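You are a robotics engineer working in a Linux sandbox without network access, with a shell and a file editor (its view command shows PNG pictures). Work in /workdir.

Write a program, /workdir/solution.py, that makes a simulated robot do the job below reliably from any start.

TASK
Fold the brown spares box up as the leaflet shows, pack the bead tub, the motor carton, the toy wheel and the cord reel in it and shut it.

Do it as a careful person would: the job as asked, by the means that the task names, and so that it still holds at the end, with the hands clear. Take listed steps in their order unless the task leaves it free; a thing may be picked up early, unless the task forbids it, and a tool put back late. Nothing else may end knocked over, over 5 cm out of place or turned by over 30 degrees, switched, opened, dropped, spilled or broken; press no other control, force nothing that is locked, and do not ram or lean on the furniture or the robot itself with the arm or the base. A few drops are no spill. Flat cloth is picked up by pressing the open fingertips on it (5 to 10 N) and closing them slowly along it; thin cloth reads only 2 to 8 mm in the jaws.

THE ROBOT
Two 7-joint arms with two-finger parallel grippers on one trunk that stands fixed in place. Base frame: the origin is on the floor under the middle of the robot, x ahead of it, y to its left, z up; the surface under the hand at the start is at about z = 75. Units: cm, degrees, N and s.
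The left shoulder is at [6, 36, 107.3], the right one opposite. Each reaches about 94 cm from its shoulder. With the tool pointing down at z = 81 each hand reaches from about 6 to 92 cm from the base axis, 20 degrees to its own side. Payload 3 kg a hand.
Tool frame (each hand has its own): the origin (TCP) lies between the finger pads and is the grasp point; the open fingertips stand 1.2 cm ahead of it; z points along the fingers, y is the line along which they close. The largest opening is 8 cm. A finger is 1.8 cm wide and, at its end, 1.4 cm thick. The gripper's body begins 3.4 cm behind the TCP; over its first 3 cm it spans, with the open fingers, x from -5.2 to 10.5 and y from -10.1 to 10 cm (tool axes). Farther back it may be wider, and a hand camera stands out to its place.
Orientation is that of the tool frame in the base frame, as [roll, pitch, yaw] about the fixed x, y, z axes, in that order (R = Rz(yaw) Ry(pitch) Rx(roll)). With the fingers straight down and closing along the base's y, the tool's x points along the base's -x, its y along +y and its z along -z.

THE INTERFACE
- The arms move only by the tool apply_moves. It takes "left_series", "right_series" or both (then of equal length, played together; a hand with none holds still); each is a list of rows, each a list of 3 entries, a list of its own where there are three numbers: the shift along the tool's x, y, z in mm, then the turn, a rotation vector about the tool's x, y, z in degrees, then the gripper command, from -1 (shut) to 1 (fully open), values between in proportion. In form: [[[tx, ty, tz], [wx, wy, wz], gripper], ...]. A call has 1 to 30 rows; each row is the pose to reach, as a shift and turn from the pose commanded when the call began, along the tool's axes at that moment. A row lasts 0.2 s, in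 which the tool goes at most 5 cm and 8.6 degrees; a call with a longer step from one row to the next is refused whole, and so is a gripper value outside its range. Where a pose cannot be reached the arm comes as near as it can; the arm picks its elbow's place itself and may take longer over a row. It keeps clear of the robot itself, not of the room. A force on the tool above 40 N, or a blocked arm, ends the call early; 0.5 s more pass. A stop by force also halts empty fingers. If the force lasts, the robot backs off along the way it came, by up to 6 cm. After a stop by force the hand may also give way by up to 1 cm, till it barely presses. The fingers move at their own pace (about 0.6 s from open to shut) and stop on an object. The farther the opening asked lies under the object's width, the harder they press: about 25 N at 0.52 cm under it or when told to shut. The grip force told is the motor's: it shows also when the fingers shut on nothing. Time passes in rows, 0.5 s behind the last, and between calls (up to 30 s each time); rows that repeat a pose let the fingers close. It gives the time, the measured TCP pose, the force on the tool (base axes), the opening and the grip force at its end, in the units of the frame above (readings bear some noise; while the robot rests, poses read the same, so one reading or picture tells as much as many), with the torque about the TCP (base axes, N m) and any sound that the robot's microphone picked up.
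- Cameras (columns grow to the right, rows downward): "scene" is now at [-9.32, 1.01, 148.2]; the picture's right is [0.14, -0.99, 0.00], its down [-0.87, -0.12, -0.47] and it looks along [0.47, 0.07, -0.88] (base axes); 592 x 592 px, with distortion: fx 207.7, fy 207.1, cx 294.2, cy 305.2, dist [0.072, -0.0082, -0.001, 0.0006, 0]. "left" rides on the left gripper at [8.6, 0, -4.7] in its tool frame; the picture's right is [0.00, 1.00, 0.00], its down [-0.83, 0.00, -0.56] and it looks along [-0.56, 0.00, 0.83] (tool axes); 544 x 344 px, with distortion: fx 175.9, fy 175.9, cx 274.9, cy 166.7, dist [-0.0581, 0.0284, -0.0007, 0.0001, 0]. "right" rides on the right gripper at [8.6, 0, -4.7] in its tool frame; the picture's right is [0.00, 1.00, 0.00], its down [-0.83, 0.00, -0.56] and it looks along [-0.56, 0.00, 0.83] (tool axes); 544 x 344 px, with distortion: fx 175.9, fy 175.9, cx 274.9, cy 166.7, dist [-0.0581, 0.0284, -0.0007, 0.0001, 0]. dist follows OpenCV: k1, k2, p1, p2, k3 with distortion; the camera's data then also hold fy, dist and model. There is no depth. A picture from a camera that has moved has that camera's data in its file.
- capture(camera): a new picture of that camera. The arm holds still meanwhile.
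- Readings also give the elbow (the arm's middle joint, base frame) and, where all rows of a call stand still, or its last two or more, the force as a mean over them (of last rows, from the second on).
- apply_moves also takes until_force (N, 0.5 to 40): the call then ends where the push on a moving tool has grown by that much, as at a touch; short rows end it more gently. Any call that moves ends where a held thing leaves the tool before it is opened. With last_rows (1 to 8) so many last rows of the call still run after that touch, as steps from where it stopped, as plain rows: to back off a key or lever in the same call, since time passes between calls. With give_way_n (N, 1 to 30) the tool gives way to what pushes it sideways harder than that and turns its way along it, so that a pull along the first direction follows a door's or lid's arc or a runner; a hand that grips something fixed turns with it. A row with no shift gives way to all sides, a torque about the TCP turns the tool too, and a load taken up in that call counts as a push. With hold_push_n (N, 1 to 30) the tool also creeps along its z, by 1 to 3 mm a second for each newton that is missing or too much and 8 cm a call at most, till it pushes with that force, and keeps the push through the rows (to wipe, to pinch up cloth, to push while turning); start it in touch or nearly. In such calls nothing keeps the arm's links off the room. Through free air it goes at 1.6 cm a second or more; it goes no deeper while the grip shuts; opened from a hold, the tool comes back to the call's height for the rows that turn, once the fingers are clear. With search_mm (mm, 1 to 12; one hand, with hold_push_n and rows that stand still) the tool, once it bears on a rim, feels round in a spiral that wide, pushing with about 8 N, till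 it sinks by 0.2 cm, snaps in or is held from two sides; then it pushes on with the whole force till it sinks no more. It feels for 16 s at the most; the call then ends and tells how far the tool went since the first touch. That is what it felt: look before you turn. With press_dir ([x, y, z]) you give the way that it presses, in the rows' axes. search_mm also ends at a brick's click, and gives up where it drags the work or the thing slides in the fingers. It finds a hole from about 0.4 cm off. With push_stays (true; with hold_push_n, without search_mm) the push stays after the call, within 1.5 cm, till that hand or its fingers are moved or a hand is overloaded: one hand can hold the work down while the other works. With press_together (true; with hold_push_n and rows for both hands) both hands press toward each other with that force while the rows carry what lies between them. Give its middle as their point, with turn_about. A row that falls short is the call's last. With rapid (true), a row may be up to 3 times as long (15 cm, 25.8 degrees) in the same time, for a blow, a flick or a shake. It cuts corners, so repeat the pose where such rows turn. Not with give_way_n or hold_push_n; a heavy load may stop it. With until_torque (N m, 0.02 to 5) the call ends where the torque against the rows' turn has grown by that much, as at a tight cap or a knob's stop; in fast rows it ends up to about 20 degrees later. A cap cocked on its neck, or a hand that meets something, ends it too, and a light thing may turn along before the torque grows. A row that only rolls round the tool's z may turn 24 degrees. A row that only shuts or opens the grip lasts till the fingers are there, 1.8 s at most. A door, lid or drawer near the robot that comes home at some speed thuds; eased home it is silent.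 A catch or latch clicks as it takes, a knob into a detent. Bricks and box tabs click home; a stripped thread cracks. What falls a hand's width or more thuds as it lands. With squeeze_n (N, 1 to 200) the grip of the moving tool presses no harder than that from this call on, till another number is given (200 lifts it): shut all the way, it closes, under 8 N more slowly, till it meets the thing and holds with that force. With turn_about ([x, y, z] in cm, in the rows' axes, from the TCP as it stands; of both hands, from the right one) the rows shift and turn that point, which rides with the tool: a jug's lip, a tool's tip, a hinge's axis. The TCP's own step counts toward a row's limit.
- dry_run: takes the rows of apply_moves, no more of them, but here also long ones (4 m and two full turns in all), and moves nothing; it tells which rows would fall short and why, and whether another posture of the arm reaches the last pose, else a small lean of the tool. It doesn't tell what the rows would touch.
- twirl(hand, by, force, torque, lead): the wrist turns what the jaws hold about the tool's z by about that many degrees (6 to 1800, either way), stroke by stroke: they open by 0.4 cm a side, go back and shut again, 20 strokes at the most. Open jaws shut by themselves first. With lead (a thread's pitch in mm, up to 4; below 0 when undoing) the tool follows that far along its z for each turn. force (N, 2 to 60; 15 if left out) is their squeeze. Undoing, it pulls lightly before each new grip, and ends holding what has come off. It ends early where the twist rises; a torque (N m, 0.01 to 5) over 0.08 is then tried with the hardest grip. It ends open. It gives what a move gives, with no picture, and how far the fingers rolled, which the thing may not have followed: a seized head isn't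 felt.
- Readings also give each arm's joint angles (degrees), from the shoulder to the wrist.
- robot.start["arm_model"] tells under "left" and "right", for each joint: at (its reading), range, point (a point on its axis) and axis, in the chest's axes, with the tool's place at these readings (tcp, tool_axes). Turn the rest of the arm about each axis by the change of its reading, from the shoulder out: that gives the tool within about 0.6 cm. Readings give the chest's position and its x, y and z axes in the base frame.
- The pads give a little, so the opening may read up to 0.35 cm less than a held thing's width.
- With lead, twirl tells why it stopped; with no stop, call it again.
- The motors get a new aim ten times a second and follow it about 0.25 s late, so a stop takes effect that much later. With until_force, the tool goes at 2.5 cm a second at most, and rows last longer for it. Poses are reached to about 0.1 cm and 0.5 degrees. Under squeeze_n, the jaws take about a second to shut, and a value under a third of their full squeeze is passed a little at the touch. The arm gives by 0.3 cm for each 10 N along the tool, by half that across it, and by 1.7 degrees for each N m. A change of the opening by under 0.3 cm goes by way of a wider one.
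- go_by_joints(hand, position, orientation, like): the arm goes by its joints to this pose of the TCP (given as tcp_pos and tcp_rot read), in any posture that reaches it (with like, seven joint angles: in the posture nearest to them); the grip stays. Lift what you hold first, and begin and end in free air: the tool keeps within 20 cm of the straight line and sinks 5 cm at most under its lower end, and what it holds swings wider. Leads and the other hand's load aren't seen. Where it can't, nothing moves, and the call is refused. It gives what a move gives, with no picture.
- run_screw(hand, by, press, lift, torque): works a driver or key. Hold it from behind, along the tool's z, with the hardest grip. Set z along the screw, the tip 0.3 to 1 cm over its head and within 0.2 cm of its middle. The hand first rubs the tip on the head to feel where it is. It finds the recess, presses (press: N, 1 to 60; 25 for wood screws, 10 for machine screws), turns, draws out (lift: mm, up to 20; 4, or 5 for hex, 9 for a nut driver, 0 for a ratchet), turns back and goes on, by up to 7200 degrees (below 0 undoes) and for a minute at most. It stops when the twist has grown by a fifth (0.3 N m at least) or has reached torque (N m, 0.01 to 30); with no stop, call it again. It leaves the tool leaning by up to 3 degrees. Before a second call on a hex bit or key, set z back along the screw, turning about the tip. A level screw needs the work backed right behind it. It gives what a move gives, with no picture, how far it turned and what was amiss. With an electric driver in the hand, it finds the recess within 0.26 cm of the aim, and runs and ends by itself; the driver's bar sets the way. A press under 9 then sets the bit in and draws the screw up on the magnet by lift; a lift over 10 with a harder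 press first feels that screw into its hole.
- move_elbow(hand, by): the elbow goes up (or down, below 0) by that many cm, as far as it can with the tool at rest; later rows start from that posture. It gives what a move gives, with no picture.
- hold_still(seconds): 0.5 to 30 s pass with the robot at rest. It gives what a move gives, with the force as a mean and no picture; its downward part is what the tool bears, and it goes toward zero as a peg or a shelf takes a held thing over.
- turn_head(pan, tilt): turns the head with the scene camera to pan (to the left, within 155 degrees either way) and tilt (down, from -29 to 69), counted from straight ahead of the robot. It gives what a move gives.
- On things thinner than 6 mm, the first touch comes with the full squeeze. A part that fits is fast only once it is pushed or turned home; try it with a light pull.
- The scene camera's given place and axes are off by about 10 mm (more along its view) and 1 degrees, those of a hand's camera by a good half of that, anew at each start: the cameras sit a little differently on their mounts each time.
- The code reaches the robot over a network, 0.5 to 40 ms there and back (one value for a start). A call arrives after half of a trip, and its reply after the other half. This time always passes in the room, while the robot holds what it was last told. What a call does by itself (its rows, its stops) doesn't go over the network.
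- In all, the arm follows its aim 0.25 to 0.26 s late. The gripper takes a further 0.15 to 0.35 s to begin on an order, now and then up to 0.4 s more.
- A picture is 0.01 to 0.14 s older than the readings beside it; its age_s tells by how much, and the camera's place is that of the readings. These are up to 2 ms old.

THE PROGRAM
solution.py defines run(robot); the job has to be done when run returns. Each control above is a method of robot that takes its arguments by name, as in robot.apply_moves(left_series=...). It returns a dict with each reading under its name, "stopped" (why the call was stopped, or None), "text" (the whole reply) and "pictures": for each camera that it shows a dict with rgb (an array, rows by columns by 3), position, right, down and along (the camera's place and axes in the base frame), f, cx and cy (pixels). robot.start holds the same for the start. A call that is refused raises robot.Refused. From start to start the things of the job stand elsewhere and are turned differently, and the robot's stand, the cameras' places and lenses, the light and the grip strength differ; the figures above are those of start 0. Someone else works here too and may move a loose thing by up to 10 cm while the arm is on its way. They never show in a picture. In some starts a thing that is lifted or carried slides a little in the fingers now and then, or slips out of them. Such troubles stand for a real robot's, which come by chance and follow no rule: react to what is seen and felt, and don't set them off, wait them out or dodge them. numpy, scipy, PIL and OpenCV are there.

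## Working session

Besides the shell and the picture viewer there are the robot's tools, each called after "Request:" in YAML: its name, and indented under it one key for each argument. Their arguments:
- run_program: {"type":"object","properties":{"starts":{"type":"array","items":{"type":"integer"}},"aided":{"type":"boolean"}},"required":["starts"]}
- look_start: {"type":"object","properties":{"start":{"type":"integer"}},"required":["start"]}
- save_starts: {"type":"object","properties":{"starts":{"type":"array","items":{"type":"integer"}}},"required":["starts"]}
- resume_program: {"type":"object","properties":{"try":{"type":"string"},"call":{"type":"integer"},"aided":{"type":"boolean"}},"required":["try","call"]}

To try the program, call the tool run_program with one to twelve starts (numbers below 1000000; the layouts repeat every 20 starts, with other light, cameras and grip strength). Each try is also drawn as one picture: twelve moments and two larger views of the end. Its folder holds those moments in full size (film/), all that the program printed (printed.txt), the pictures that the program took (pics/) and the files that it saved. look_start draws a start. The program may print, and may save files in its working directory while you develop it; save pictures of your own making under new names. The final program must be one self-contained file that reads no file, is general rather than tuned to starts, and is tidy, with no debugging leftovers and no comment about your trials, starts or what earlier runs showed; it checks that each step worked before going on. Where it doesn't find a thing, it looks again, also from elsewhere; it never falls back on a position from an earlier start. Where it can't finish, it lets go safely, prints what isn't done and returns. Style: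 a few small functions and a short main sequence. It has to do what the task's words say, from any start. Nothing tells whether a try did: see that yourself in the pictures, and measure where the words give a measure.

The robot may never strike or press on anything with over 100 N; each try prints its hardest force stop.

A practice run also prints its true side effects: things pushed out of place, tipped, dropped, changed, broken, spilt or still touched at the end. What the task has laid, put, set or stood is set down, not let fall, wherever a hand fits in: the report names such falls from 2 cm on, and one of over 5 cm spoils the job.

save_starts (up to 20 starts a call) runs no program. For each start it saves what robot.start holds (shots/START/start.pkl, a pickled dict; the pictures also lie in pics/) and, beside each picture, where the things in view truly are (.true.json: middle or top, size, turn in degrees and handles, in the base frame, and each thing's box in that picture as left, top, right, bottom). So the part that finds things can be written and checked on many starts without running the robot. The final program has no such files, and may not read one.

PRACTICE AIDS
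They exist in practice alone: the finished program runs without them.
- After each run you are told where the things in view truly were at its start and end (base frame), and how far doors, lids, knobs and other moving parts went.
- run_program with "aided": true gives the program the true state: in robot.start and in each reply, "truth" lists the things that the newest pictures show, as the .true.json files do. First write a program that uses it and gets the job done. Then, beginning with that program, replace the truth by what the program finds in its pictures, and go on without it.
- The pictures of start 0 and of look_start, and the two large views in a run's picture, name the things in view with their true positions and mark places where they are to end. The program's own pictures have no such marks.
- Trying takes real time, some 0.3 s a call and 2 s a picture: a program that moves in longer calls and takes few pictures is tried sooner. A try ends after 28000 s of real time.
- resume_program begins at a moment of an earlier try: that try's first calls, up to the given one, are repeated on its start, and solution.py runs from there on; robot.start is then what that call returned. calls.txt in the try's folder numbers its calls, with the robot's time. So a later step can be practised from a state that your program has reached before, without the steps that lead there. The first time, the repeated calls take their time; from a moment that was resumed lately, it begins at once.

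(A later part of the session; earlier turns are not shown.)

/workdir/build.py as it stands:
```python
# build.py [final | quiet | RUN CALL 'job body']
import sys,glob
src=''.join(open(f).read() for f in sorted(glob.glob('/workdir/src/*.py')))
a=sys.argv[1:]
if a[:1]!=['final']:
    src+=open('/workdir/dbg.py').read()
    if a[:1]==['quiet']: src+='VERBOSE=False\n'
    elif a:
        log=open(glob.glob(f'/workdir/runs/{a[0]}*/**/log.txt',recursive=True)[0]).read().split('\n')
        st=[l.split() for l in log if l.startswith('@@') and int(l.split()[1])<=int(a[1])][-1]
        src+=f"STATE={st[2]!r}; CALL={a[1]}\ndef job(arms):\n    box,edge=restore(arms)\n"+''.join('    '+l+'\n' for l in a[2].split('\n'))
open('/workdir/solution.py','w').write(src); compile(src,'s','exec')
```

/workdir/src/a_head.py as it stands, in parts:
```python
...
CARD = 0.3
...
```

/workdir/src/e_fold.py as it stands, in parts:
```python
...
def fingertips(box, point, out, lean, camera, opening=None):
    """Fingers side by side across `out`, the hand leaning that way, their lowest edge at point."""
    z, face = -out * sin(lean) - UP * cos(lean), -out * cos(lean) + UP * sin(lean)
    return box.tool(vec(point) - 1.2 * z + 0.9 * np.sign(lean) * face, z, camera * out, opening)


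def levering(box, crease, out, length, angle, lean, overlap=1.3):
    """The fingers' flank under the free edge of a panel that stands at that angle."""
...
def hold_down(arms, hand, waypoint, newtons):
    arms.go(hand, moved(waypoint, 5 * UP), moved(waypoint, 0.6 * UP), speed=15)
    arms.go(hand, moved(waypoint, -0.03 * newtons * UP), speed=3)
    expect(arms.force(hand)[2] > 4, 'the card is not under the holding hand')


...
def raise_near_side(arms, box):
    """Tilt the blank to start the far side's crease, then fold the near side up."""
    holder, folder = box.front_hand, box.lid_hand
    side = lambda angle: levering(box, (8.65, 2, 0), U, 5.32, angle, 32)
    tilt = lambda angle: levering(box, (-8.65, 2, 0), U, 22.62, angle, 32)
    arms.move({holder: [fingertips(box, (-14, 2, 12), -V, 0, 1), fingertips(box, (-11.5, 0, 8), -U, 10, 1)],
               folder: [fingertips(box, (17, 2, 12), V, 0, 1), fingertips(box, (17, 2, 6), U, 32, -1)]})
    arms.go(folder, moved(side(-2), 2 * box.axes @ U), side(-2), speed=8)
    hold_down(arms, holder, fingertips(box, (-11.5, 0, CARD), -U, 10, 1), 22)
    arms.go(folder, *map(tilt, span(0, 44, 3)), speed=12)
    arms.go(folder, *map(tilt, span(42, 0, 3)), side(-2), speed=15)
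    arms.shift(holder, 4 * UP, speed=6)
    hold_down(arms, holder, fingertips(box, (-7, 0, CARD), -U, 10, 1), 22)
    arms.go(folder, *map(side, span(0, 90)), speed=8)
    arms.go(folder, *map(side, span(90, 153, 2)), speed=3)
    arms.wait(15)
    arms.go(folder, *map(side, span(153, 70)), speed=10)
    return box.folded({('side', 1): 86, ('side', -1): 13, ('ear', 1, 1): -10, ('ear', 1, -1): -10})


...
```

Request:
resume_program:
  try: "071_start38"
  call: 77
  aided: false

```text
start 38: the program crashed; ended at 106 s after 1 calls; force stops 0; side effects: none; picture: runs/074_start38/film.png
truly, at the start (base frame, cm): brown spares box middle [62.2, 15.9, 75.1], turned 132.0 degrees; bead tub middle [64.9, 44.4, 76.3], turned 0.0 degrees; brown spares box inside top [62.0, 15.7, 75.3], turned 132.0 degrees; motor carton middle [55.4, 48.5, 76.3], turned -93.0 degrees; toy wheel middle [60.1, -25.3, 76.0], turned -37.0 degrees; cord reel middle [51.5, -35.2, 76.3], turned -20.0 degrees; brown spares box right front ear middle [62.6, 31.4, 75.1], turned to -0.0 degrees (shut 90.0, open 0.0); brown spares box left back ear middle [61.7, 0.3, 75.1], turned to 0.0 degrees (shut 90.0, open 0.0); brown spares box left lid wing middle [53.0, -6.1, 75.1], turned to 0.0 degrees (shut 90.0, open 0.0); brown spares box right side middle [54.6, 24.3, 75.1], turned to 0.0 degrees (shut 90.0, open 0.0); brown spares box front wall middle [70.2, 23.1, 75.1], turned to -0.0 degrees (shut 90.0, open 0.0); brown spares box wall top middle [72.4, 25.1, 75.1], turned to -0.0 degrees (shut 90.0, open 0.0); brown spares box inner wall middle [74.6, 27.0, 75.1], turned to -0.0 degrees (shut 90.0, open 0.0); brown spares box left side middle [69.7, 7.4, 75.1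], turned to -0.0 degrees (shut 90.0, open 0.0); brown spares box lid middle [46.4, 1.7, 75.1], turned to -0.0 degrees (shut 90.0, open 0.0); brown spares box back wall middle [54.1, 8.6, 75.1], turned to -0.0 degrees (shut 90.0, open 0.0)
truly, at the end (base frame, cm): brown spares box middle [56.2, 6.3, 75.2], turned 179.0 degrees; bead tub middle [64.2, 48.0, 76.3], turned 0.0 degrees; brown spares box inside top [56.2, 6.1, 75.3], turned 179.0 degrees; motor carton middle [55.4, 48.5, 76.3], turned -93.0 degrees; cord reel middle [52.1, -48.2, 76.3], turned -20.0 degrees; brown spares box left side middle [67.5, 6.0, 75.2], turned to -0.1 degrees (shut 90.0, open 0.0); brown spares box right side middle [44.8, 6.5, 75.2], turned to -0.4 degrees (shut 90.0, open 0.0); brown spares box right back ear middle [44.6, -4.2, 75.2], turned to 0.5 degrees (shut 90.0, open 0.0); brown spares box left back ear middle [67.2, -4.7, 75.2], turned to 0.1 degrees (shut 90.0, open 0.0); brown spares box left front ear middle [67.7, 16.8, 75.2], turned to 0.1 degrees (shut 90.0, open 0.0); brown spares box right front ear middle [45.1, 17.3, 75.2], turned to 0.1 degrees (shut 90.0, open 0.0); brown spares box back wall middle [55.9, -4.5, 75.2], turned to -0.3 degrees (shut 90.0, open 0.0); brown spares box front wall middle [56.4, 17.1, 75.2], turned to 0.0 degrees (shut 90.0, open 0.0); brown spares box wall top middle [56.5, 20.1, 75.2], turned to -0.0 degrees (shut 90.0, open 0.0); brown spares box right lid wing middle [45.4, -14.9, 75.2], turned to 0.0 degrees (shut 90.0, open 0.0); brown spares box inner wall middle [56.5, 23.0, 75.2], turned to -0.0 degrees (shut 90.0, open 0.0)
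truly, parts that move: brown spares box right front ear turns from 90 (shut) to 0 (open) degrees: -0 at the start, -0 to 0.1 on the way, 0.1 at the end; brown spares box left back ear turns from 90 (shut) to 0 (open) degrees: 0 at the start, 0 to 0.1 on the way, 0.1 at the end; brown spares box left lid wing turns from 90 (shut) to 0 (open) degrees: 0 at the start, 0 to 0.1 on the way, 0.1 at the end; brown spares box right side turns from 90 (shut) to 0 (open) degrees: 0 at the start, -0.6 to 0 on the way, -0.4 at the end; brown spares box front wall turns from 90 (shut) to 0 (open) degrees: -0 at the start, -0 to -0 on the way, 0 at the end; brown spares box wall top turns from 90 (shut) to 0 (open) degrees: -0 at the start, -0 to -0 on the way, -0 at the end; brown spares box inner wall turns from 90 (shut) to 0 (open) degrees: -0 at the start, -0 to -0 on the way, -0 at the end; brown spares box left side turns from 90 (shut) to 0 (open) degrees: -0 at the start, -0.1 to -0 on the way, -0.1 at the end
Traceback (most recent call last):
  File "solution.py", line 1110, in run
    try: _run(LOG)
         ~~~~^^^^^
  File "solution.py", line 1032, in run
    job(arms)
    ~~~^^^^^^
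  File "solution.py", line 1124, in job
    arms.go(holder,fingertips(box, (-11.5, v, 1), -U, lean, 1)); probe((v,lean))
                                                                 ~~~~~^^^^^^^^^^
  File "solution.py", line 1120, in probe
    t=arms.robot.dry_run(**{folder+'_series':[arms.relative(folder,levering(box,(-8.65,v,0),U,22.62,a,lean)) for a in range(0,72,3)]})['text']
                                              ~~~~~~~~~~~~~^^^^^^^^^^^^^^^^^^^^^^^^^^^^^^^^^^^^^^^^^^^^^^^^^
  File "solution.py", line 394, in relative
    return [((point - origin) @ axes * 10).tolist(), swing.tolist(), float(opening / 4 - 1)]
                                                                           ~~~~~~~~^~~
TypeError: unsupported operand type(s) for /: 'NoneType' and 'int'
```

```bash
cd /workdir && sed -i 's/U,22.62,a,lean))/U,22.62,a,lean)[:2]+(8,))/' solution.py
```

```text
(no output)
```

Request:
resume_program:
  try: "071_start38"
  call: 77
  aided: false

```text
start 38: the program ran to its end; ended at 113 s after 36 calls; force stops 0; side effects: none; picture: runs/075_start38/film.png
truly, at the start (base frame, cm): brown spares box middle [62.2, 15.9, 75.1], turned 132.0 degrees; bead tub middle [64.9, 44.4, 76.3], turned 0.0 degrees; brown spares box inside top [62.0, 15.7, 75.3], turned 132.0 degrees; motor carton middle [55.4, 48.5, 76.3], turned -93.0 degrees; toy wheel middle [60.1, -25.3, 76.0], turned -37.0 degrees; cord reel middle [51.5, -35.2, 76.3], turned -20.0 degrees; brown spares box right front ear middle [62.6, 31.4, 75.1], turned to -0.0 degrees (shut 90.0, open 0.0); brown spares box left back ear middle [61.7, 0.3, 75.1], turned to 0.0 degrees (shut 90.0, open 0.0); brown spares box left lid wing middle [53.0, -6.1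, 75.1], turned to 0.0 degrees (shut 90.0, open 0.0); brown spares box right side middle [54.6, 24.3, 75.1], turned to 0.0 degrees (shut 90.0, open 0.0); brown spares box front wall middle [70.2, 23.1, 75.1], turned to -0.0 degrees (shut 90.0, open 0.0); brown spares box wall top middle [72.4, 25.1, 75.1], turned to -0.0 degrees (shut 90.0, open 0.0); brown spares box inner wall middle [74.6, 27.0, 75.1], turned to -0.0 degrees (shut 90.0, open 0.0); brown spares box left side middle [69.7, 7.4, 75.1], turned to -0.0 degrees (shut 90.0, open 0.0); brown spares box lid middle [46.4, 1.7, 75.1], turned to -0.0 degrees (shut 90.0, open 0.0); brown spares box back wall middle [54.1, 8.6, 75.1], turned to -0.0 degrees (shut 90.0, open 0.0)
truly, at the end (base frame, cm): brown spares box middle [56.2, 6.3, 75.2], turned 179.0 degrees; bead tub middle [64.2, 48.0, 76.3], turned 0.0 degrees; brown spares box inside top [56.2, 6.1, 75.3], turned 179.0 degrees; motor carton middle [55.4, 48.5, 76.3], turned -93.0 degrees; cord reel middle [52.1, -48.2, 76.3], turned -20.0 degrees; brown spares box left side middle [67.5, 6.0, 75.2], turned to -0.1 degrees (shut 90.0, open 0.0); brown spares box right side middle [44.8, 6.5, 75.2], turned to -0.4 degrees (shut 90.0, open 0.0); brown spares box right back ear middle [44.6, -4.2, 75.2], turned to 0.5 degrees (shut 90.0, open 0.0); brown spares box left back ear middle [67.2, -4.7, 75.2], turned to 0.1 degrees (shut 90.0, open 0.0); brown spares box left front ear middle [67.7, 16.8, 75.2], turned to 0.1 degrees (shut 90.0, open 0.0); brown spares box right front ear middle [45.1, 17.3, 75.2], turned to 0.1 degrees (shut 90.0, open 0.0); brown spares box back wall middle [55.9, -4.5, 75.2], turned to -0.3 degrees (shut 90.0, open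 0.0); brown spares box front wall middle [56.4, 17.1, 75.2], turned to 0.0 degrees (shut 90.0, open 0.0); brown spares box wall top middle [56.5, 20.1, 75.2], turned to -0.0 degrees (shut 90.0, open 0.0); brown spares box right lid wing middle [45.4, -14.9, 75.2], turned to 0.0 degrees (shut 90.0, open 0.0); brown spares box inner wall middle [56.5, 23.0, 75.2], turned to -0.0 degrees (shut 90.0, open 0.0)
truly, parts that move: brown spares box right front ear turns from 90 (shut) to 0 (open) degrees: -0 at the start, -0 to 0.1 on the way, 0.1 at the end; brown spares box left back ear turns from 90 (shut) to 0 (open) degrees: 0 at the start, 0 to 0.1 on the way, 0.1 at the end; brown spares box left lid wing turns from 90 (shut) to 0 (open) degrees: 0 at the start, 0 to 0 on the way, 0 at the end; brown spares box right side turns from 90 (shut) to 0 (open) degrees: 0 at the start, -0.4 to 0 on the way, -0.4 at the end; brown spares box front wall turns from 90 (shut) to 0 (open) degrees: -0 at the start, -0 to -0 on the way, 0 at the end; brown spares box wall top turns from 90 (shut) to 0 (open) degrees: -0 at the start, -0 to -0 on the way, -0 at the end; brown spares box inner wall turns from 90 (shut) to 0 (open) degrees: -0 at the start, -0 to -0 on the way, -0 at the end; brown spares box left side turns from 90 (shut) to 0 (open) degrees: -0 at the start, -0.1 to -0 on the way, -0.1 at the end
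(0, 10) ['32,2:42 he other arm', '45,2:51 he other arm', '32,5:48 he other arm', '45,5:60 he other arm'] [35.72, 29.71, 119.66] [5.1, 54.7, 25.5, 84.0, -20.9, 55.6, -145.2]
(-2.4, 10) ['32,2:45 he other arm', '45,2:54 he other arm', '32,5:63 he other arm', '45,5:69 he other arm'] [35.61, 31.06, 120.18] [2.8, 53.3, 25.4, 86.9, -21.1, 54.3, -146.5]
(-4.8, 10) ['32,2:54 he other arm', '45,2:69 he other arm', '32,5:66 he other arm', '45,5:69 he other arm'] [35.45, 32.11, 121.08] [0.5, 51.8, 25.4, 89.6, -21.2, 53.3, -148.1]
(0, 0) ['32,2:33 he other arm', '45,2:42 he other arm', '32,5:39 he other arm', '45,5:57 he other arm'] [34.5, 29.2, 121.53] [7.4, 51.0, 21.5, 91.4, -25.2, 42.4, -140.8]
(0, 20) ['32,2:51 he other arm', '45,2:60 he other arm', '32,5:60 he other arm', '45,5:ok'] [36.74, 28.63, 115.86] [6.9, 61.6, 25.8, 69.9, -15.8, 71.4, -150.0]
-6 ['32,2:51 he other arm', '45,2:63 he other arm', '32,5:63 he other arm', '45,5:69 he other arm'] [37.81, 36.84, 113.62] [-13.9, 70.3, 55.4, 80.8, -53.0, 68.2, -131.5]
-6 ['32,2:54 he other arm', '45,2:66 he other arm', '32,5:66 he other arm', '45,5:69 he other arm'] [38.2, 40.16, 107.27] [-21.1, 86.2, 74.6, 79.3, -74.7, 81.5, -126.2]
```

```bash
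cd /workdir && python3 - <<'E'
p='src/e_fold.py'; s=open(p).read()
s=s.replace("tilt = lambda angle: levering(box, (-8.65, 2, 0), U, 22.62, angle, 32)","tilt = lambda angle: levering(box, (-8.65, 2, 0), U, 22.62, angle, np.interp(box.x, (42, 56), (32, 40)))")
s=s.replace("fingertips(box, (-14, 2, 12), -V, 0, 1), fingertips(box, (-11.5, 0, 8), -U, 10, 1)]","fingertips(box, (-14, -4, 12), -V, 0, 1), fingertips(box, (-11.5, -4, 8), -U, 10, 1)]")
s=s.replace("hold_down(arms, holder, fingertips(box, (-11.5, 0, CARD), -U, 10, 1), 22)","hold_down(arms, holder, fingertips(box, (-11.5, -4, CARD), -U, 10, 1, 4.4), 22)")
s=s.replace("hold_down(arms, holder, fingertips(box, (-7, 0, CARD), -U, 10, 1), 22)","hold_down(arms, holder, fingertips(box, (-7, 0, CARD), -U, 10, 1, 8), 22)")
open(p,'w').write(s)
E
python3 build.py quiet
```

```text
(no output)
```

Request:
run_program:
  starts: [26,38,34,21]
  aided: true

```text
start 26: the program ran to its end; ended at 623 s after 335 calls; force stops 0; side effects: spare beads is still touched; picture: runs/076_start26/film.png
truly, at the start (base frame, cm): brown spares box middle [54.5, -4.3, 75.1], turned 1.0 degrees; bead tub middle [41.4, 32.3, 76.3], turned 101.0 degrees; brown spares box inside top [54.5, -4.1, 75.3], turned 1.0 degrees; motor carton middle [52.8, 41.9, 76.3], turned -71.0 degrees; toy wheel middle [65.0, -50.5, 76.0], turned 40.0 degrees; cord reel middle [43.5, -37.7, 76.3], turned 60.0 degrees; brown spares box lid middle [53.9, 16.8, 75.1], turned to 0.0 degrees (shut 90.0, open 0.0); brown spares box right lid wing middle [64.2, 17.4, 75.1], turned to 0.0 degrees (shut 90.0, open 0.0); brown spares box lid flap middle [53.7, 26.7, 75.1], turned to 0.0 degrees (shut 90.0, open 0.0); brown spares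 box back wall middle [54.2, 6.6, 75.1], turned to -0.0 degrees (shut 90.0, open 0.0); brown spares box left lid wing middle [43.7, 16.9, 75.1], turned to 0.0 degrees (shut 90.0, open 0.0); brown spares box right back ear middle [65.5, 6.8, 75.1], turned to 0.0 degrees (shut 90.0, open 0.0); brown spares box inner wall middle [54.9, -21.0, 75.1], turned to -0.0 degrees (shut 90.0, open 0.0); brown spares box left back ear middle [42.9, 6.2, 75.1], turned to 0.0 degrees (shut 90.0, open 0.0); brown spares box wall top middle [54.8, -18.1, 75.1], turned to -0.0 degrees (shut 90.0, open 0.0); brown spares box front wall middle [54.7, -15.1, 75.1], turned to -0.0 degrees (shut 90.0, open 0.0)
truly, at the end (base frame, cm): brown spares box middle [48.4, 0.1, 75.1], turned 90.0 degrees; bead tub middle [42.8, 41.3, 76.3], turned 101.0 degrees; brown spares box inside top [48.3, 0.1, 75.3], turned 90.0 degrees; motor carton middle [51.6, -3.6, 76.6], turned -1.0 degrees; toy wheel middle [51.7, 3.2, 76.3], turned 39.0 degrees; cord reel middle [44.3, -48.1, 76.3], turned 63.0 degrees; brown spares box left lid wing middle [32.1, -7.7, 85.7], turned to 99.0 degrees (shut 90.0, open 0.0); brown spares box lid flap middle [25.9, 0.2, 91.7], turned to 52.2 degrees (shut 90.0, open 0.0); brown spares box left side middle [48.4, -8.5, 77.8], turned to 89.3 degrees (shut 90.0, open 0.0); brown spares box left back ear middle [40.5, -5.6, 77.8], turned to 88.2 degrees (shut 90.0, open 0.0); brown spares box lid middle [30.9, 0.2, 84.1], turned to 6.4 degrees (shut 90.0, open 0.0); brown spares box back wall middle [38.2, 0.2, 76.9], turned to 39.7 degrees (shut 90.0, open 0.0); brown spares box right lid wing middle [32.1, 8.0, 85.7], turned to 99.3 degrees (shut 90.0, open 0.0);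 brown spares box wall top middle [56.3, 0.1, 80.5], turned to 75.8 degrees (shut 90.0, open 0.0); brown spares box inner wall middle [55.9, 0.1, 78.0], turned to 103.2 degrees (shut 90.0, open 0.0); brown spares box right back ear middle [40.5, 5.9, 77.9], turned to 88.2 degrees (shut 90.0, open 0.0)
truly, parts that move: brown spares box lid turns from 90 (shut) to 0 (open) degrees: 0 at the start, -1 to 21.7 on the way, 6.4 at the end; brown spares box right lid wing turns from 90 (shut) to 0 (open) degrees: 0 at the start, 0 to 172 on the way, 99.3 at the end; brown spares box lid flap turns from 90 (shut) to 0 (open) degrees: 0 at the start, 0 to 104.8 on the way, 52.2 at the end; brown spares box back wall turns from 90 (shut) to 0 (open) degrees: -0 at the start, -1.7 to 41.3 on the way, 39.7 at the end; brown spares box left lid wing turns from 90 (shut) to 0 (open) degrees: 0 at the start, 0 to 172 on the way, 99 at the end; brown spares box right back ear turns from 90 (shut) to 0 (open) degrees: 0 at the start, -10.7 to 150.4 on the way, 88.2 at the end; brown spares box inner wall turns from 90 (shut) to 0 (open) degrees: -0 at the start, -0.4 to 125.1 on the way, 103.2 at the end; brown spares box left back ear turns from 90 (shut) to 0 (open) degrees: 0 at the start, -24.2 to 150.8 on the way, 88.2 at the end
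333 !! the left arm did not reach its pose
  short [ 0.   0.  -1.8] 0.0 333 pick_up:933 app L[-47.8 6.6 3.8]f1w6.76    [-5,14,-10,157,14,10,-29] []
   every row is in reach every row is in reach [21.35, 38.59, 136.13] [0.56, -36.08, 139.61]
Not done: the left arm did not reach its pose

start 38: the program ran to its end; ended at 631 s after 326 calls; force stops 0; side effects: spare beads is still touched; picture: runs/076_start38/film.png
truly, at the start (base frame, cm): brown spares box middle [62.2, 15.9, 75.1], turned 132.0 degrees; bead tub middle [64.9, 44.4, 76.3], turned 0.0 degrees; brown spares box inside top [62.0, 15.7, 75.3], turned 132.0 degrees; motor carton middle [55.4, 48.5, 76.3], turned -93.0 degrees; toy wheel middle [60.1, -25.3, 76.0], turned -37.0 degrees; cord reel middle [51.5, -35.2, 76.3], turned -20.0 degrees; brown spares box right front ear middle [62.6, 31.4, 75.1], turned to -0.0 degrees (shut 90.0, open 0.0); brown spares box left back ear middle [61.7, 0.3, 75.1], turned to 0.0 degrees (shut 90.0, open 0.0); brown spares box left lid wing middle [53.0, -6.1, 75.1], turned to 0.0 degrees (shut 90.0, open 0.0); brown spares box right side middle [54.6, 24.3, 75.1], turned to 0.0 degrees (shut 90.0, open 0.0); brown spares box front wall middle [70.2, 23.1, 75.1], turned to -0.0 degrees (shut 90.0, open 0.0); brown spares box wall top middle [72.4, 25.1, 75.1], turned to -0.0 degrees (shut 90.0, open 0.0); brown spares box inner wall middle [74.6, 27.0, 75.1], turned to -0.0 degrees (shut 90.0, open 0.0); brown spares box left side middle [69.7, 7.4, 75.1], turned to -0.0 degrees (shut 90.0, open 0.0); brown spares box lid middle [46.4, 1.7, 75.1], turned to -0.0 degrees (shut 90.0, open 0.0); brown spares box back wall middle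 [54.1, 8.6, 75.1], turned to -0.0 degrees (shut 90.0, open 0.0)
truly, at the end (base frame, cm): brown spares box middle [56.8, 0.4, 75.1], turned 91.0 degrees; bead tub middle [64.8, 54.0, 76.3], turned 0.0 degrees; brown spares box inside top [56.6, 0.4, 75.3], turned 91.0 degrees; motor carton middle [60.1, 4.3, 76.6], turned -179.0 degrees; toy wheel middle [60.2, -2.8, 76.3], turned -35.0 degrees; cord reel middle [52.2, -48.1, 76.3], turned -20.0 degrees; brown spares box left lid wing middle [40.5, -7.8, 85.6], turned to 99.6 degrees (shut 90.0, open 0.0); brown spares box lid flap middle [34.1, -0.1, 91.6], turned to 53.6 degrees (shut 90.0, open 0.0); brown spares box left back ear middle [49.0, -5.6, 77.9], turned to 88.4 degrees (shut 90.0, open 0.0); brown spares box left side middle [56.9, -8.4, 77.8], turned to 88.4 degrees (shut 90.0, open 0.0); brown spares box lid middle [39.1, 0.0, 84.0], turned to 6.2 degrees (shut 90.0, open 0.0); brown spares box back wall middle [46.5, 0.2, 76.8], turned to 39.3 degrees (shut 90.0, open 0.0); brown spares box right lid wing middle [40.2, 7.9, 85.6], turned to 99.0 degrees (shut 90.0, open 0.0); brown spares box wall top middle [64.6, 0.5, 80.5], turned to 75.1 degrees (shut 90.0, open 0.0); brown spares box right back ear middle [48.7, 6.0, 77.8], turned to 87.8 degrees (shut 90.0, open 0.0); brown spares box inner wall middle [64.2, 0.5, 78.0], turned to 103.9 degrees (shut 90.0, open 0.0)
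truly, parts that move: brown spares box right front ear turns from 90 (shut) to 0 (open) degrees: -0 at the start, -19.4 to 150.2 on the way, 89.6 at the end; brown spares box left back ear turns from 90 (shut) to 0 (open) degrees: 0 at the start, -10.9 to 150.6 on the way, 88.4 at the end; brown spares box left lid wing turns from 90 (shut) to 0 (open) degrees: 0 at the start, 0 to 172 on the way, 99.6 at the end; brown spares box right side turns from 90 (shut) to 0 (open) degrees: 0 at the start, -0.5 to 143.1 on the way, 89.4 at the end; brown spares box front wall turns from 90 (shut) to 0 (open) degrees: -0 at the start, -1 to 90.5 on the way, 89.7 at the end; brown spares box wall top turns from 90 (shut) to 0 (open) degrees: -0 at the start, -0.1 to 79.7 on the way, 75.1 at the end; brown spares box inner wall turns from 90 (shut) to 0 (open) degrees: -0 at the start, -0 to 124.9 on the way, 103.9 at the end; brown spares box left side turns from 90 (shut) to 0 (open) degrees: -0 at the start, -0.1 to 141.3 on the way, 88.4 at the end
324 !! the left arm did not reach its pose
  short [ 0.  -0.  -1.8] 0.0 324 pick_up:933 app L[47.5 -8.4 3.8]f2w6.81    [-14,34,2,116,-2,30,-10] []
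   every row is in reach every row is in reach [30.06, 41.97, 128.83] [8.02, -33.47, 139.73]
Not done: the left arm did not reach its pose

start 34: the program ran to its end; ended at 750 s after 391 calls; force stops 0; side effects: spare beads was dropped, not set down; bead tub was let fall 23 cm into its place; picture: runs/076_start34/film.png
truly, at the start (base frame, cm): brown spares box middle [53.2, 8.8, 75.1], turned 134.0 degrees; bead tub middle [43.8, 41.8, 76.3], turned 68.0 degrees; brown spares box inside top [53.0, 8.7, 75.3], turned 134.0 degrees; motor carton middle [52.9, 38.1, 76.3], turned 40.0 degrees; toy wheel middle [41.3, -27.0, 76.0], turned -117.0 degrees; cord reel middle [63.8, -29.6, 76.3], turned 22.0 degrees; brown spares box left lid wing middle [44.8, -13.5, 75.1], turned to 0.0 degrees (shut 90.0, open 0.0); brown spares box left back ear middle [53.2, -6.8, 75.1], turned to 0.0 degrees (shut 90.0, open 0.0); brown spares box right front ear middle [53.1, 24.4, 75.1], turned to -0.0 degrees (shut 90.0, open 0.0); brown spares box lid middle [37.9, -5.8, 75.1], turned to -0.0 degrees (shut 90.0, open 0.0); brown spares box inner wall middle [65.3, 20.4, 75.1], turned to -0.0 degrees (shut 90.0, open 0.0); brown spares box wall top middle [63.1, 18.4, 75.1], turned to -0.0 degrees (shut 90.0, open 0.0); brown spares box front wall middle [61.0, 16.3, 75.1], turned to -0.0 degrees (shut 90.0, open 0.0); brown spares box back wall middle [45.4, 1.3, 75.1], turned to -0.0 degrees (shut 90.0, open 0.0); brown spares box lid flap middle [30.8, -12.6, 75.1], turned to -0.0 degrees (shut 90.0, open 0.0); brown spares box right side middle [45.3, 17.0, 75.1], turned to 0.0 degrees (shut 90.0, open 0.0)
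truly, at the end (base frame, cm): brown spares box middle [50.3, -0.3, 75.1], turned 180.0 degrees; bead tub middle [38.6, 18.4, 76.3], turned -114.0 degrees; brown spares box wall top middle [50.3, 7.5, 80.6], turned to 73.7 degrees (shut 90.0, open 0.0); brown spares box inner wall middle [50.3, 7.2, 78.0], turned to 105.2 degrees (shut 90.0, open 0.0); brown spares box lid flap middle [50.3, 6.7, 78.1], turned to 86.9 degrees (shut 90.0, open 0.0); brown spares box front wall middle [50.3, 7.9, 77.8], turned to 89.7 degrees (shut 90.0, open 0.0); brown spares box right front ear middle [44.5, 7.5, 77.8], turned to 89.6 degrees (shut 90.0, open 0.0); brown spares box lid middle [50.3, -1.0, 80.4], turned to 92.9 degrees (shut 90.0, open 0.0); brown spares box right lid wing middle [42.4, -0.7, 78.3], turned to 98.6 degrees (shut 90.0, open 0.0); brown spares box right side middle [41.6, -0.3, 77.8], turned to 89.7 degrees (shut 90.0, open 0.0); brown spares box back wall middle [50.3, -8.6, 77.8], turned to 87.7 degrees (shut 90.0, open 0.0); brown spares box left side middle [58.9, -0.3, 77.8], turned to 89.4 degrees (shut 90.0, open 0.0); brown spares box right back ear middle [44.5, -8.1, 77.8], turned to 89.5 degrees (shut 90.0, open 0.0)
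truly, parts that move: brown spares box left lid wing turns from 90 (shut) to 0 (open) degrees: 0 at the start, 0 to 172 on the way, 98.7 at the end; brown spares box left back ear turns from 90 (shut) to 0 (open) degrees: 0 at the start, -10.2 to 150.4 on the way, 89.8 at the end; brown spares box right front ear turns from 90 (shut) to 0 (open) degrees: -0 at the start, -24.7 to 149 on the way, 89.6 at the end; brown spares box lid turns from 90 (shut) to 0 (open) degrees: -0 at the start, -1.1 to 92.9 on the way, 92.9 at the end; brown spares box inner wall turns from 90 (shut) to 0 (open) degrees: -0 at the start, -0.6 to 125.2 on the way, 105.2 at the end; brown spares box wall top turns from 90 (shut) to 0 (open) degrees: -0 at the start, -0.2 to 79.6 on the way, 73.7 at the end; brown spares box front wall turns from 90 (shut) to 0 (open) degrees: -0 at the start, -1.4 to 90.6 on the way, 89.7 at the end; brown spares box back wall turns from 90 (shut) to 0 (open) degrees: -0 at the start, -0.7 to 90 on the way, 87.7 at the end
342 station:442 go_ L[18. 7.8 26. ]f1w7.93 tub=[38.6,18.4,76.3],180 HEARD thud  [17,-23,10,152,6,51,23]

start 21: the program ran to its end; ended at 745 s after 388 calls; force stops 0; side effects: none; picture: runs/076_start21/film.png
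truly, at the start (base frame, cm): brown spares box middle [58.5, 2.8, 75.1], turned -167.0 degrees; bead tub middle [57.1, 37.4, 76.3], turned 128.0 degrees; brown spares box inside top [58.5, 2.6, 75.3], turned -167.0 degrees; motor carton middle [52.3, 29.3, 76.3], turned -76.0 degrees; toy wheel middle [57.1, -35.9, 76.0], turned -91.0 degrees; cord reel middle [44.0, -15.3, 76.3], turned -11.0 degrees; brown spares box lid middle [63.1, -17.8, 75.1], turned to 0.0 degrees (shut 90.0, open 0.0); brown spares box right lid wing middle [53.1, -20.4, 75.1], turned to 0.0 degrees (shut 90.0, open 0.0); brown spares box back wall middle [60.8, -7.8, 75.1], turned to -0.0 degrees (shut 90.0, open 0.0); brown spares box right back ear middle [49.8, -10.2, 75.1], turned to 0.0 degrees (shut 90.0, open 0.0); brown spares box lid flap middle [65.2, -27.4, 75.1], turned to 0.0 degrees (shut 90.0, open 0.0); brown spares box left lid wing middle [73.1, -15.9, 75.1], turned to 0.0 degrees (shut 90.0, open 0.0); brown spares box inner wall middle [54.8, 19.2, 75.1], turned to -0.0 degrees (shut 90.0, open 0.0); brown spares box wall top middle [55.5, 16.3, 75.1], turned to -0.0 degrees (shut 90.0, open 0.0); brown spares box front wall middle [56.1, 13.4, 75.1], turned to -0.0 degrees (shut 90.0, open 0.0); brown spares box left back ear middle [71.8, -5.2, 75.1], turned to 0.0 degrees (shut 90.0, open 0.0)
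truly, at the end (base frame, cm): brown spares box middle [55.2, 0.2, 75.1], turned -180.0 degrees; brown spares box wall top middle [55.1, 8.0, 80.5], turned to 74.6 degrees (shut 90.0, open 0.0); brown spares box lid flap middle [55.2, 7.2, 78.3], turned to 87.5 degrees (shut 90.0, open 0.0); brown spares box inner wall middle [55.1, 7.6, 78.0], turned to 104.3 degrees (shut 90.0, open 0.0); brown spares box front wall middle [55.1, 8.3, 77.8], turned to 89.7 degrees (shut 90.0, open 0.0); brown spares box right front ear middle [49.4, 8.0, 77.8], turned to 89.6 degrees (shut 90.0, open 0.0); brown spares box lid middle [55.2, -0.5, 80.5], turned to 92.3 degrees (shut 90.0, open 0.0); brown spares box right lid wing middle [47.3, -0.2, 78.4], turned to 98.3 degrees (shut 90.0, open 0.0); brown spares box right side middle [46.5, 0.1, 77.8], turned to 89.6 degrees (shut 90.0, open 0.0); brown spares box back wall middle [55.2, -8.1, 77.8], turned to 87.7 degrees (shut 90.0, open 0.0); brown spares box left side middle [63.9, 0.2, 77.8], turned to 89.3 degrees (shut 90.0, open 0.0); brown spares box right back ear middle [49.5, -7.7, 77.8], turned to 89.5 degrees (shut 90.0, open 0.0); leaflet middle [91.8, -1.5, 88.3], turned -72.0 degrees
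truly, parts that move: brown spares box lid turns from 90 (shut) to 0 (open) degrees: 0 at the start, -1 to 92.3 on the way, 92.3 at the end; brown spares box right lid wing turns from 90 (shut) to 0 (open) degrees: 0 at the start, 0 to 172 on the way, 98.3 at the end; brown spares box back wall turns from 90 (shut) to 0 (open) degrees: -0 at the start, -0.6 to 89 on the way, 87.7 at the end; brown spares box right back ear turns from 90 (shut) to 0 (open) degrees: 0 at the start, -17.5 to 150.6 on the way, 89.5 at the end; brown spares box lid flap turns from 90 (shut) to 0 (open) degrees: 0 at the start, 0 to 111 on the way, 87.5 at the end; brown spares box left lid wing turns from 90 (shut) to 0 (open) degrees: 0 at the start, 0 to 172 on the way, 98 at the end; brown spares box inner wall turns from 90 (shut) to 0 (open) degrees: -0 at the start, -0.7 to 122.7 on the way, 104.3 at the end; brown spares box wall top turns from 90 (shut) to 0 (open) degrees: -0 at the start, -0.2 to 79.7 on the way, 74.6 at the end
```

```bash
cd /workdir && ls && wc -l src/*.py && cat src/a_head.py src/b_vision.py
```

```text
base.py
build.py
core.py
dbg.py
e1.py
e2.py
e3.py
e4.py
e5.py
e6.py
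edge0.py
edges.json
geo.py
k1.py
kin.py
lg.sh
lib.py
m.py
pics
poses.json
rest.py
runs
shots
show.py
solution.py
src
start0
steps.py
steps_old.py
t1.py
t2.py
t3.py
t4.py
t5.py
t6.py
t7.py
v
  137 src/a_head.py
  161 src/b_vision.py
   44 src/c_things.py
  156 src/d_arms.py
  371 src/e_fold.py
  135 src/f_pack.py
   30 src/g_main.py
 1034 total
"""Fold the spares box as its leaflet shows, pack the four things in it and shut it.

Box frame: origin on the bench under the middle of the floor, v toward the lid, u across
(toward the robot while the lid points sideways). Units are cm and degrees.
"""
import re

import cv2
import numpy as np
from scipy.optimize import least_squares
from scipy.spatial.transform import Rotation

U, V, UP = np.eye(3)
HANDS = {'left': 1, 'right': -1}
BENCH = 75.0
CARD = 0.3


class Stuck(Exception):
    """A step did not work."""


def vec(*values):
    return np.array(values if len(values) > 1 else values[0], float)


def sin(degrees):
    return np.sin(np.radians(degrees))


def cos(degrees):
    return np.cos(np.radians(degrees))


def rot(axis, degrees):
    cross = np.cross(np.eye(3), axis)
    return np.eye(3) + sin(degrees) * cross + (1 - cos(degrees)) * cross @ cross


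def frame(z, x):
    """Tool axes with the fingers along z and the camera toward x."""
    y = np.cross(z, x) / np.linalg.norm(np.cross(z, x))
    return np.column_stack([np.cross(y, z), y, z])


def span(first, last, step=6):
    return np.linspace(first, last, int(abs(last - first) / step) + 2)


def expect(condition, trouble):
    if not condition:
        raise Stuck(trouble)


# ---------------------------------------------------------------- the box

def both_halves(*corners):
    return [(-u, v) for u, v in corners[::-1]] + list(corners)


def die_cut():
    """name: (parent, point on the crease, direction away from it, outline), in the flat."""
    panels = {
        'floor': (None, None, None, both_halves((8.65, -8.15), (8.65, 8.17))),
        'front': ('floor', (0, -8.15), -V, both_halves((8.5, -8.15), (8.5, -13.45))),
        'top': ('front', (0, -13.45), -V, both_halves((8.35, -13.45), (8.35, -14.12))),
        'inner': ('top', (0, -14.12), -V, both_halves((8.35, -14.12), (8.05, -19.25))),
        'back': ('floor', (0, 8.17), V, both_halves((8.5, 8.17), (8.5, 13.47))),
        'lid': ('back', (0, 13.47), V, both_halves((8.2, 13.47), (8.2, 28.78))),
        'flap': ('lid', (0, 28.78), V, both_halves((7.7, 28.78), (6.5, 33.15)))}
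    for s in (1, -1):
        side = [(8.65, -7.82), (13.95, -7.82), (13.95, 7.82), (8.65, 7.82)]
        ear = [(8.8, 7.82), (13.75, 7.82), (13.75, 11.9), (12.8, 13.8), (8.8, 13.8)]
        wing = [(8.2, 13.9), (9.9, 14.9), (11.3, 16.5), (12.6, 18.9), (12.6, 26.3), (8.2, 28)]
        panels['side', s] = ('floor', (8.65 * s, 0), s * U, [(u * s, v) for u, v in side])
        panels['wing', s] = ('lid', (8.2 * s, 0), s * U, [(u * s, v) for u, v in wing])
        for e in (1, -1):
            panels['ear', s, e] = (('side', s), (0, 7.82 * e), e * V,
                                   [(u * s, v * e) for u, v in ear])
    return panels


PANELS = die_cut()


def kind(name):
    return name if isinstance(name, str) else name[0]


class Box:
    """Place and crease angles of the box; side is 1 with the lid to the robot's right."""

    def __init__(self, x, y, yaw, side, folds=None):
        self.x, self.y, self.yaw, self.side = x, y, yaw, side
        self.folds = {name: 0.0 for name in PANELS} | (folds or {})
        self.origin = vec(x, y, BENCH)
        self.axes = rot(UP, yaw) @ np.diag([-1.0, -side, 1.0])
        self.front_hand, self.lid_hand = list(HANDS)[::side]

    def at(self, x, y, yaw):
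        return Box(x, y, yaw, self.side, self.folds)

    def toward(self, goal, share):
        here, there = vec(self.x, self.y, self.yaw), vec(goal.x, goal.y, goal.yaw)
        return self.at(*here + share * (there - here))

    def folded(self, folds):
        return Box(self.x, self.y, self.yaw, self.side, self.folds | folds)

    def point(self, *uvz):
        return self.origin + vec(*uvz) @ self.axes.T

    def local(self, point):
        return (point - self.origin) @ self.axes

    def tool(self, point, z, x, opening=None):
        """Waypoint for a hand from its place and axes in the box frame."""
        return self.point(point), frame(self.axes @ z, self.axes @ x), opening

    def panel_frames(self):
        """For each panel the turn and shift that take flat points to the base frame."""
        frames = {}
        for name, (parent, crease, away, _) in PANELS.items():
            if parent is None:
                frames[name] = self.axes, self.origin
                continue
            axes, shift = frames[parent]
            pivot, turn = vec(*crease, CARD / 2), rot(np.cross(away, UP), self.folds[name])
            frames[name] = axes @ turn, shift + axes @ (pivot - turn @ pivot)
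        return frames

    def place(self, flat_points):
        """Base-frame positions of {panel: points in the flat}, in one array."""
        frames = self.panel_frames()
        return np.vstack([points @ frames[name][0].T + frames[name][1]
                          for name, points in flat_points.items()])


# ---------------------------------------------------------------- seeing

class View:
    """A hand camera's picture, with its colours relative to the bench."""

    def __init__(self, picture, hand, bench_tint=None):
        self.hand, self.picture = hand, picture
        self.rgb = picture['rgb'].astype(np.float32)
        self.mount = np.zeros(6)
        logs = np.log(cv2.GaussianBlur(self.rgb, (0, 0), 0.8) + 4)
        tint = logs[..., :1] - logs[..., 1:]
        if bench_tint is None:
            grid = np.mgrid[48:72:1, 0:45:1, 0:1].reshape(3, -1).T * (1, HANDS[hand], 1)
            pixels = self.project(grid + BENCH * UP)
            light = sample(logs, pixels).sum(-1)
            bench_tint = np.median(sample(tint, pixels)[light > np.percentile(light, 70)], axis=0)
        self.bench_tint = bench_tint
        self.red_green, self.red_blue = np.moveaxis(tint - bench_tint, -1, 0)
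        self.brown = (np.clip((self.red_blue - 0.1) / 0.12, 0, 1) * (self.red_blue < 0.7)
                      * np.clip((self.red_green - 0.02) / 0.04, 0, 1))

    def project(self, points, mount=None):
        """Pixels of base-frame points; mount is the camera's shift and turn on its bracket."""
        p, mount = self.picture, self.mount if mount is None else mount
        local = (points - p['position']) @ vec(p['right'], p['down'], p['along']).T - mount[:3]
        local = local @ Rotation.from_rotvec(mount[3:], degrees=True).as_matrix()
        x, y = np.moveaxis(np.clip(local[..., :2] / np.maximum(local[..., 2:], 1), -2, 2), -1, 0)
        k1, k2, p1, p2, k3 = p['dist']
        r = x * x + y * y
        gain = 1 + r * (k1 + r * (k2 + r * k3))
        return np.stack([p['cx'] + p['f'] * (x * gain + 2 * p1 * x * y + p2 * (r + 2 * x * x)),
                         p['cy'] + p['fy'] * (y * gain + p1 * (r + 2 * y * y) + 2 * p2 * x * y)], -1)

    def shows(self, pixels, margin=0):
        size = vec(self.brown.shape[::-1])
        return np.all((pixels > margin) & (pixels < size - 1 - margin), axis=-1)


def sample(image, pixels):
    rows = pixels.astype(np.float32).reshape(len(pixels), -1, 2)
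    values = cv2.remap(image, rows, None, cv2.INTER_LINEAR)
    return values.reshape(pixels.shape[:-1] + image.shape[2:])


def rim_points(outline, step=0.8):
    """Points along a panel's edges on both faces, each followed by one a little farther on."""
    corners = np.column_stack([outline, np.zeros(len(outline))])
    pairs = []
    for a, b in zip(corners, np.roll(corners, -1, axis=0)):
        count = int(np.linalg.norm(b - a) / step) + 1
        pairs += [[a + (b - a) * (i + k) / count + z * UP for k in (0.5, 0.6)]
                  for z in (0, CARD) for i in range(count)]
    return np.reshape(pairs, (-1, 3))


def face_points(outline, step=1.5):
    grid = np.mgrid[-13.5:14:step, -19:34:step].reshape(2, -1).T
    inside = [cv2.pointPolygonTest(np.float32(outline), tuple(p), False) > 0 for p in grid]
    return np.column_stack([grid, np.full(len(grid), CARD / 2)])[inside]


RIMS = {name: rim_points(panel[3]) for name, panel in PANELS.items()}
FACES = {name: face_points(panel[3]) for name, panel in PANELS.items()}


def silhouette(view, box, zoom=3):
    """Mask of the modelled box in a view, enlarged by zoom."""
    mask = np.zeros(np.multiply(view.brown.shape, zoom), np.uint8)
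    for name, (axes, shift) in box.panel_frames().items():
        corners = np.pad(PANELS[name][3], ((0, 0), (0, 1)))
        points = np.vstack([corners, corners + CARD * UP, RIMS[name]]) @ axes.T + shift
        hull = cv2.convexHull(np.round(view.project(points) * zoom).astype(np.int32))
        cv2.fillConvexPoly(mask, hull, 1)
    return mask


def contour(view, box):
    """Indices, pixels and outward normals of the rim points that lie on the silhouette."""
    pixels, onward = view.project(box.place(RIMS)).reshape(-1, 2, 2).transpose(1, 0, 2)
    along = onward - pixels
    normals = along[:, ::-1] * (1, -1) / (np.linalg.norm(along, axis=1, keepdims=True) + 1e-9)
    mask = silhouette(view, box).astype(np.float32)
    covered = lambda *steps: np.mean([sample(mask, 3 * (pixels + k * normals)) for k in steps], 0)
    normals[covered(1, 3) > covered(-1, -3)] *= -1
    free = (covered(0.6, 2, 4) < 0.1) & (covered(-1, -3) > 0.9) & view.shows(pixels, 6)
    return np.flatnonzero(free), pixels[free], normals[free]


def card_edges(view, box, reach):
    """Where the card really ends near the modelled contour: indices, pixels, normals, share."""
    index, pixels, normals = contour(view, box)
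    if not len(index):
        return index, pixels, normals
    ray = lambda start, steps: start[:, None] + normals[:, None] * steps[:, None]
    steps = np.arange(-reach - 3.0, reach + 4)
    brown = sample(view.brown, ray(pixels, steps))
    drop = cv2.filter2D(brown, -1, np.float32([[1, 1, 1, 0, -1, -1, -1]]) / 3)[:, 3:-3]
    best = np.argmax(drop - 0.01 * abs(steps[3:-3]), axis=1)
    pixels = pixels + normals * steps[3 + best, None]
    colours = sample(view.rgb, ray(pixels, np.arange(-3, 3.1, 0.5)))
    inside, outside = colours[:, :2].mean(1, keepdims=True), colours[:, -2:].mean(1, keepdims=True)
    contrast = np.sum((inside - outside) ** 2, -1) + 1
    card = np.clip(np.sum((colours - outside) * (inside - outside), -1) / contrast, 0, 1)
    pixels = pixels + normals * (card.sum(1, keepdims=True) / 2 - 3.25)
    good = (drop.max(1) > 0.5) & view.shows(pixels, 4) & (outside.sum((1, 2)) > inside.sum((1, 2)))
    return index[good], pixels[good], normals[good]


def search(views, box, reach, step, turns):
    """The place near the box's supposed one at which it covers most brown."""
    shifts = np.mgrid[-reach:reach + 0.1:step, -reach:reach + 0.1:step, 0:1].reshape(3, -1).T
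    scores = []
    for turn in turns:
        points = box.at(box.x, box.y, box.yaw + turn).place(FACES)[::3] + shifts[:, None]
        brown = np.max([sample(view.brown, view.project(points)) for view in views], axis=0)
        scores.append(brown.mean(1) - 0.004 * np.linalg.norm(shifts, axis=1) / step)
    turn, shift = np.unravel_index(np.argmax(scores), np.shape(scores))
    return box.at(*(box.origin + shifts[shift])[:2], box.yaw + turns[turn])


def fit(views, box, loose=None, calibrate=False):
    """Fit the box's place, its loose creases {name: doubt} and, if asked, the camera mounts.

    Returns the box and the share of its contour that agrees with the pictures.
    """
    loose = loose or {}
    start = vec([box.x, box.y, box.yaw] + [box.folds[name] for name in loose] + [0] * 12 * calibrate)
    doubt = vec([3, 3, 10] + list(loose.values()) + [0.5] * 12 * calibrate)

    def unpack(values):
        mounts = dict(zip(HANDS, values[-12:].reshape(2, 6))) if calibrate else {}
        return box.at(*values[:3]).folded(dict(zip(loose, values[3:]))), mounts

    def misfit(values):
        trial, mounts = unpack(values)
        rims = trial.place(RIMS)[::2]
        return np.concatenate([
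            np.sum((view.project(rims[index], mounts.get(view.hand)) - pixels) * normals, 1)
            for view, (index, pixels, normals) in zip(views, edges)])

    values = start
    for reach in (14, 10, 6, 4, 3):
        edges = [card_edges(view, unpack(values)[0], reach) for view in views]
        soften = lambda e: np.sign(e) * np.sqrt(np.log1p((e * 4 / reach) ** 2)) * reach / 4
        values = least_squares(lambda v: np.append(soften(misfit(v)), (v - start) / doubt),
                               values, x_scale=doubt, max_nfev=6).x
        for view in views:
            view.mount = unpack(values)[1].get(view.hand, view.mount)
    found = unpack(values)[0]
    expected = sum(len(contour(view, found)[0]) for view in views)
    return found, np.sum(abs(misfit(values)) < 1.5) / max(expected, 50)


def find_blank(views):
    """The flat blank, anywhere on the bench before the robot."""
    rough = search(views, Box(56, 0, 0, 1), 27, 3, np.arange(-90, 270, 10))
    box = search(views, rough, 3, 1, np.arange(-8, 9, 4))
    side = 1 if box.yaw < 90 else -1
    return Box(box.x, box.y, box.yaw - 90 * (1 - side), side)
```

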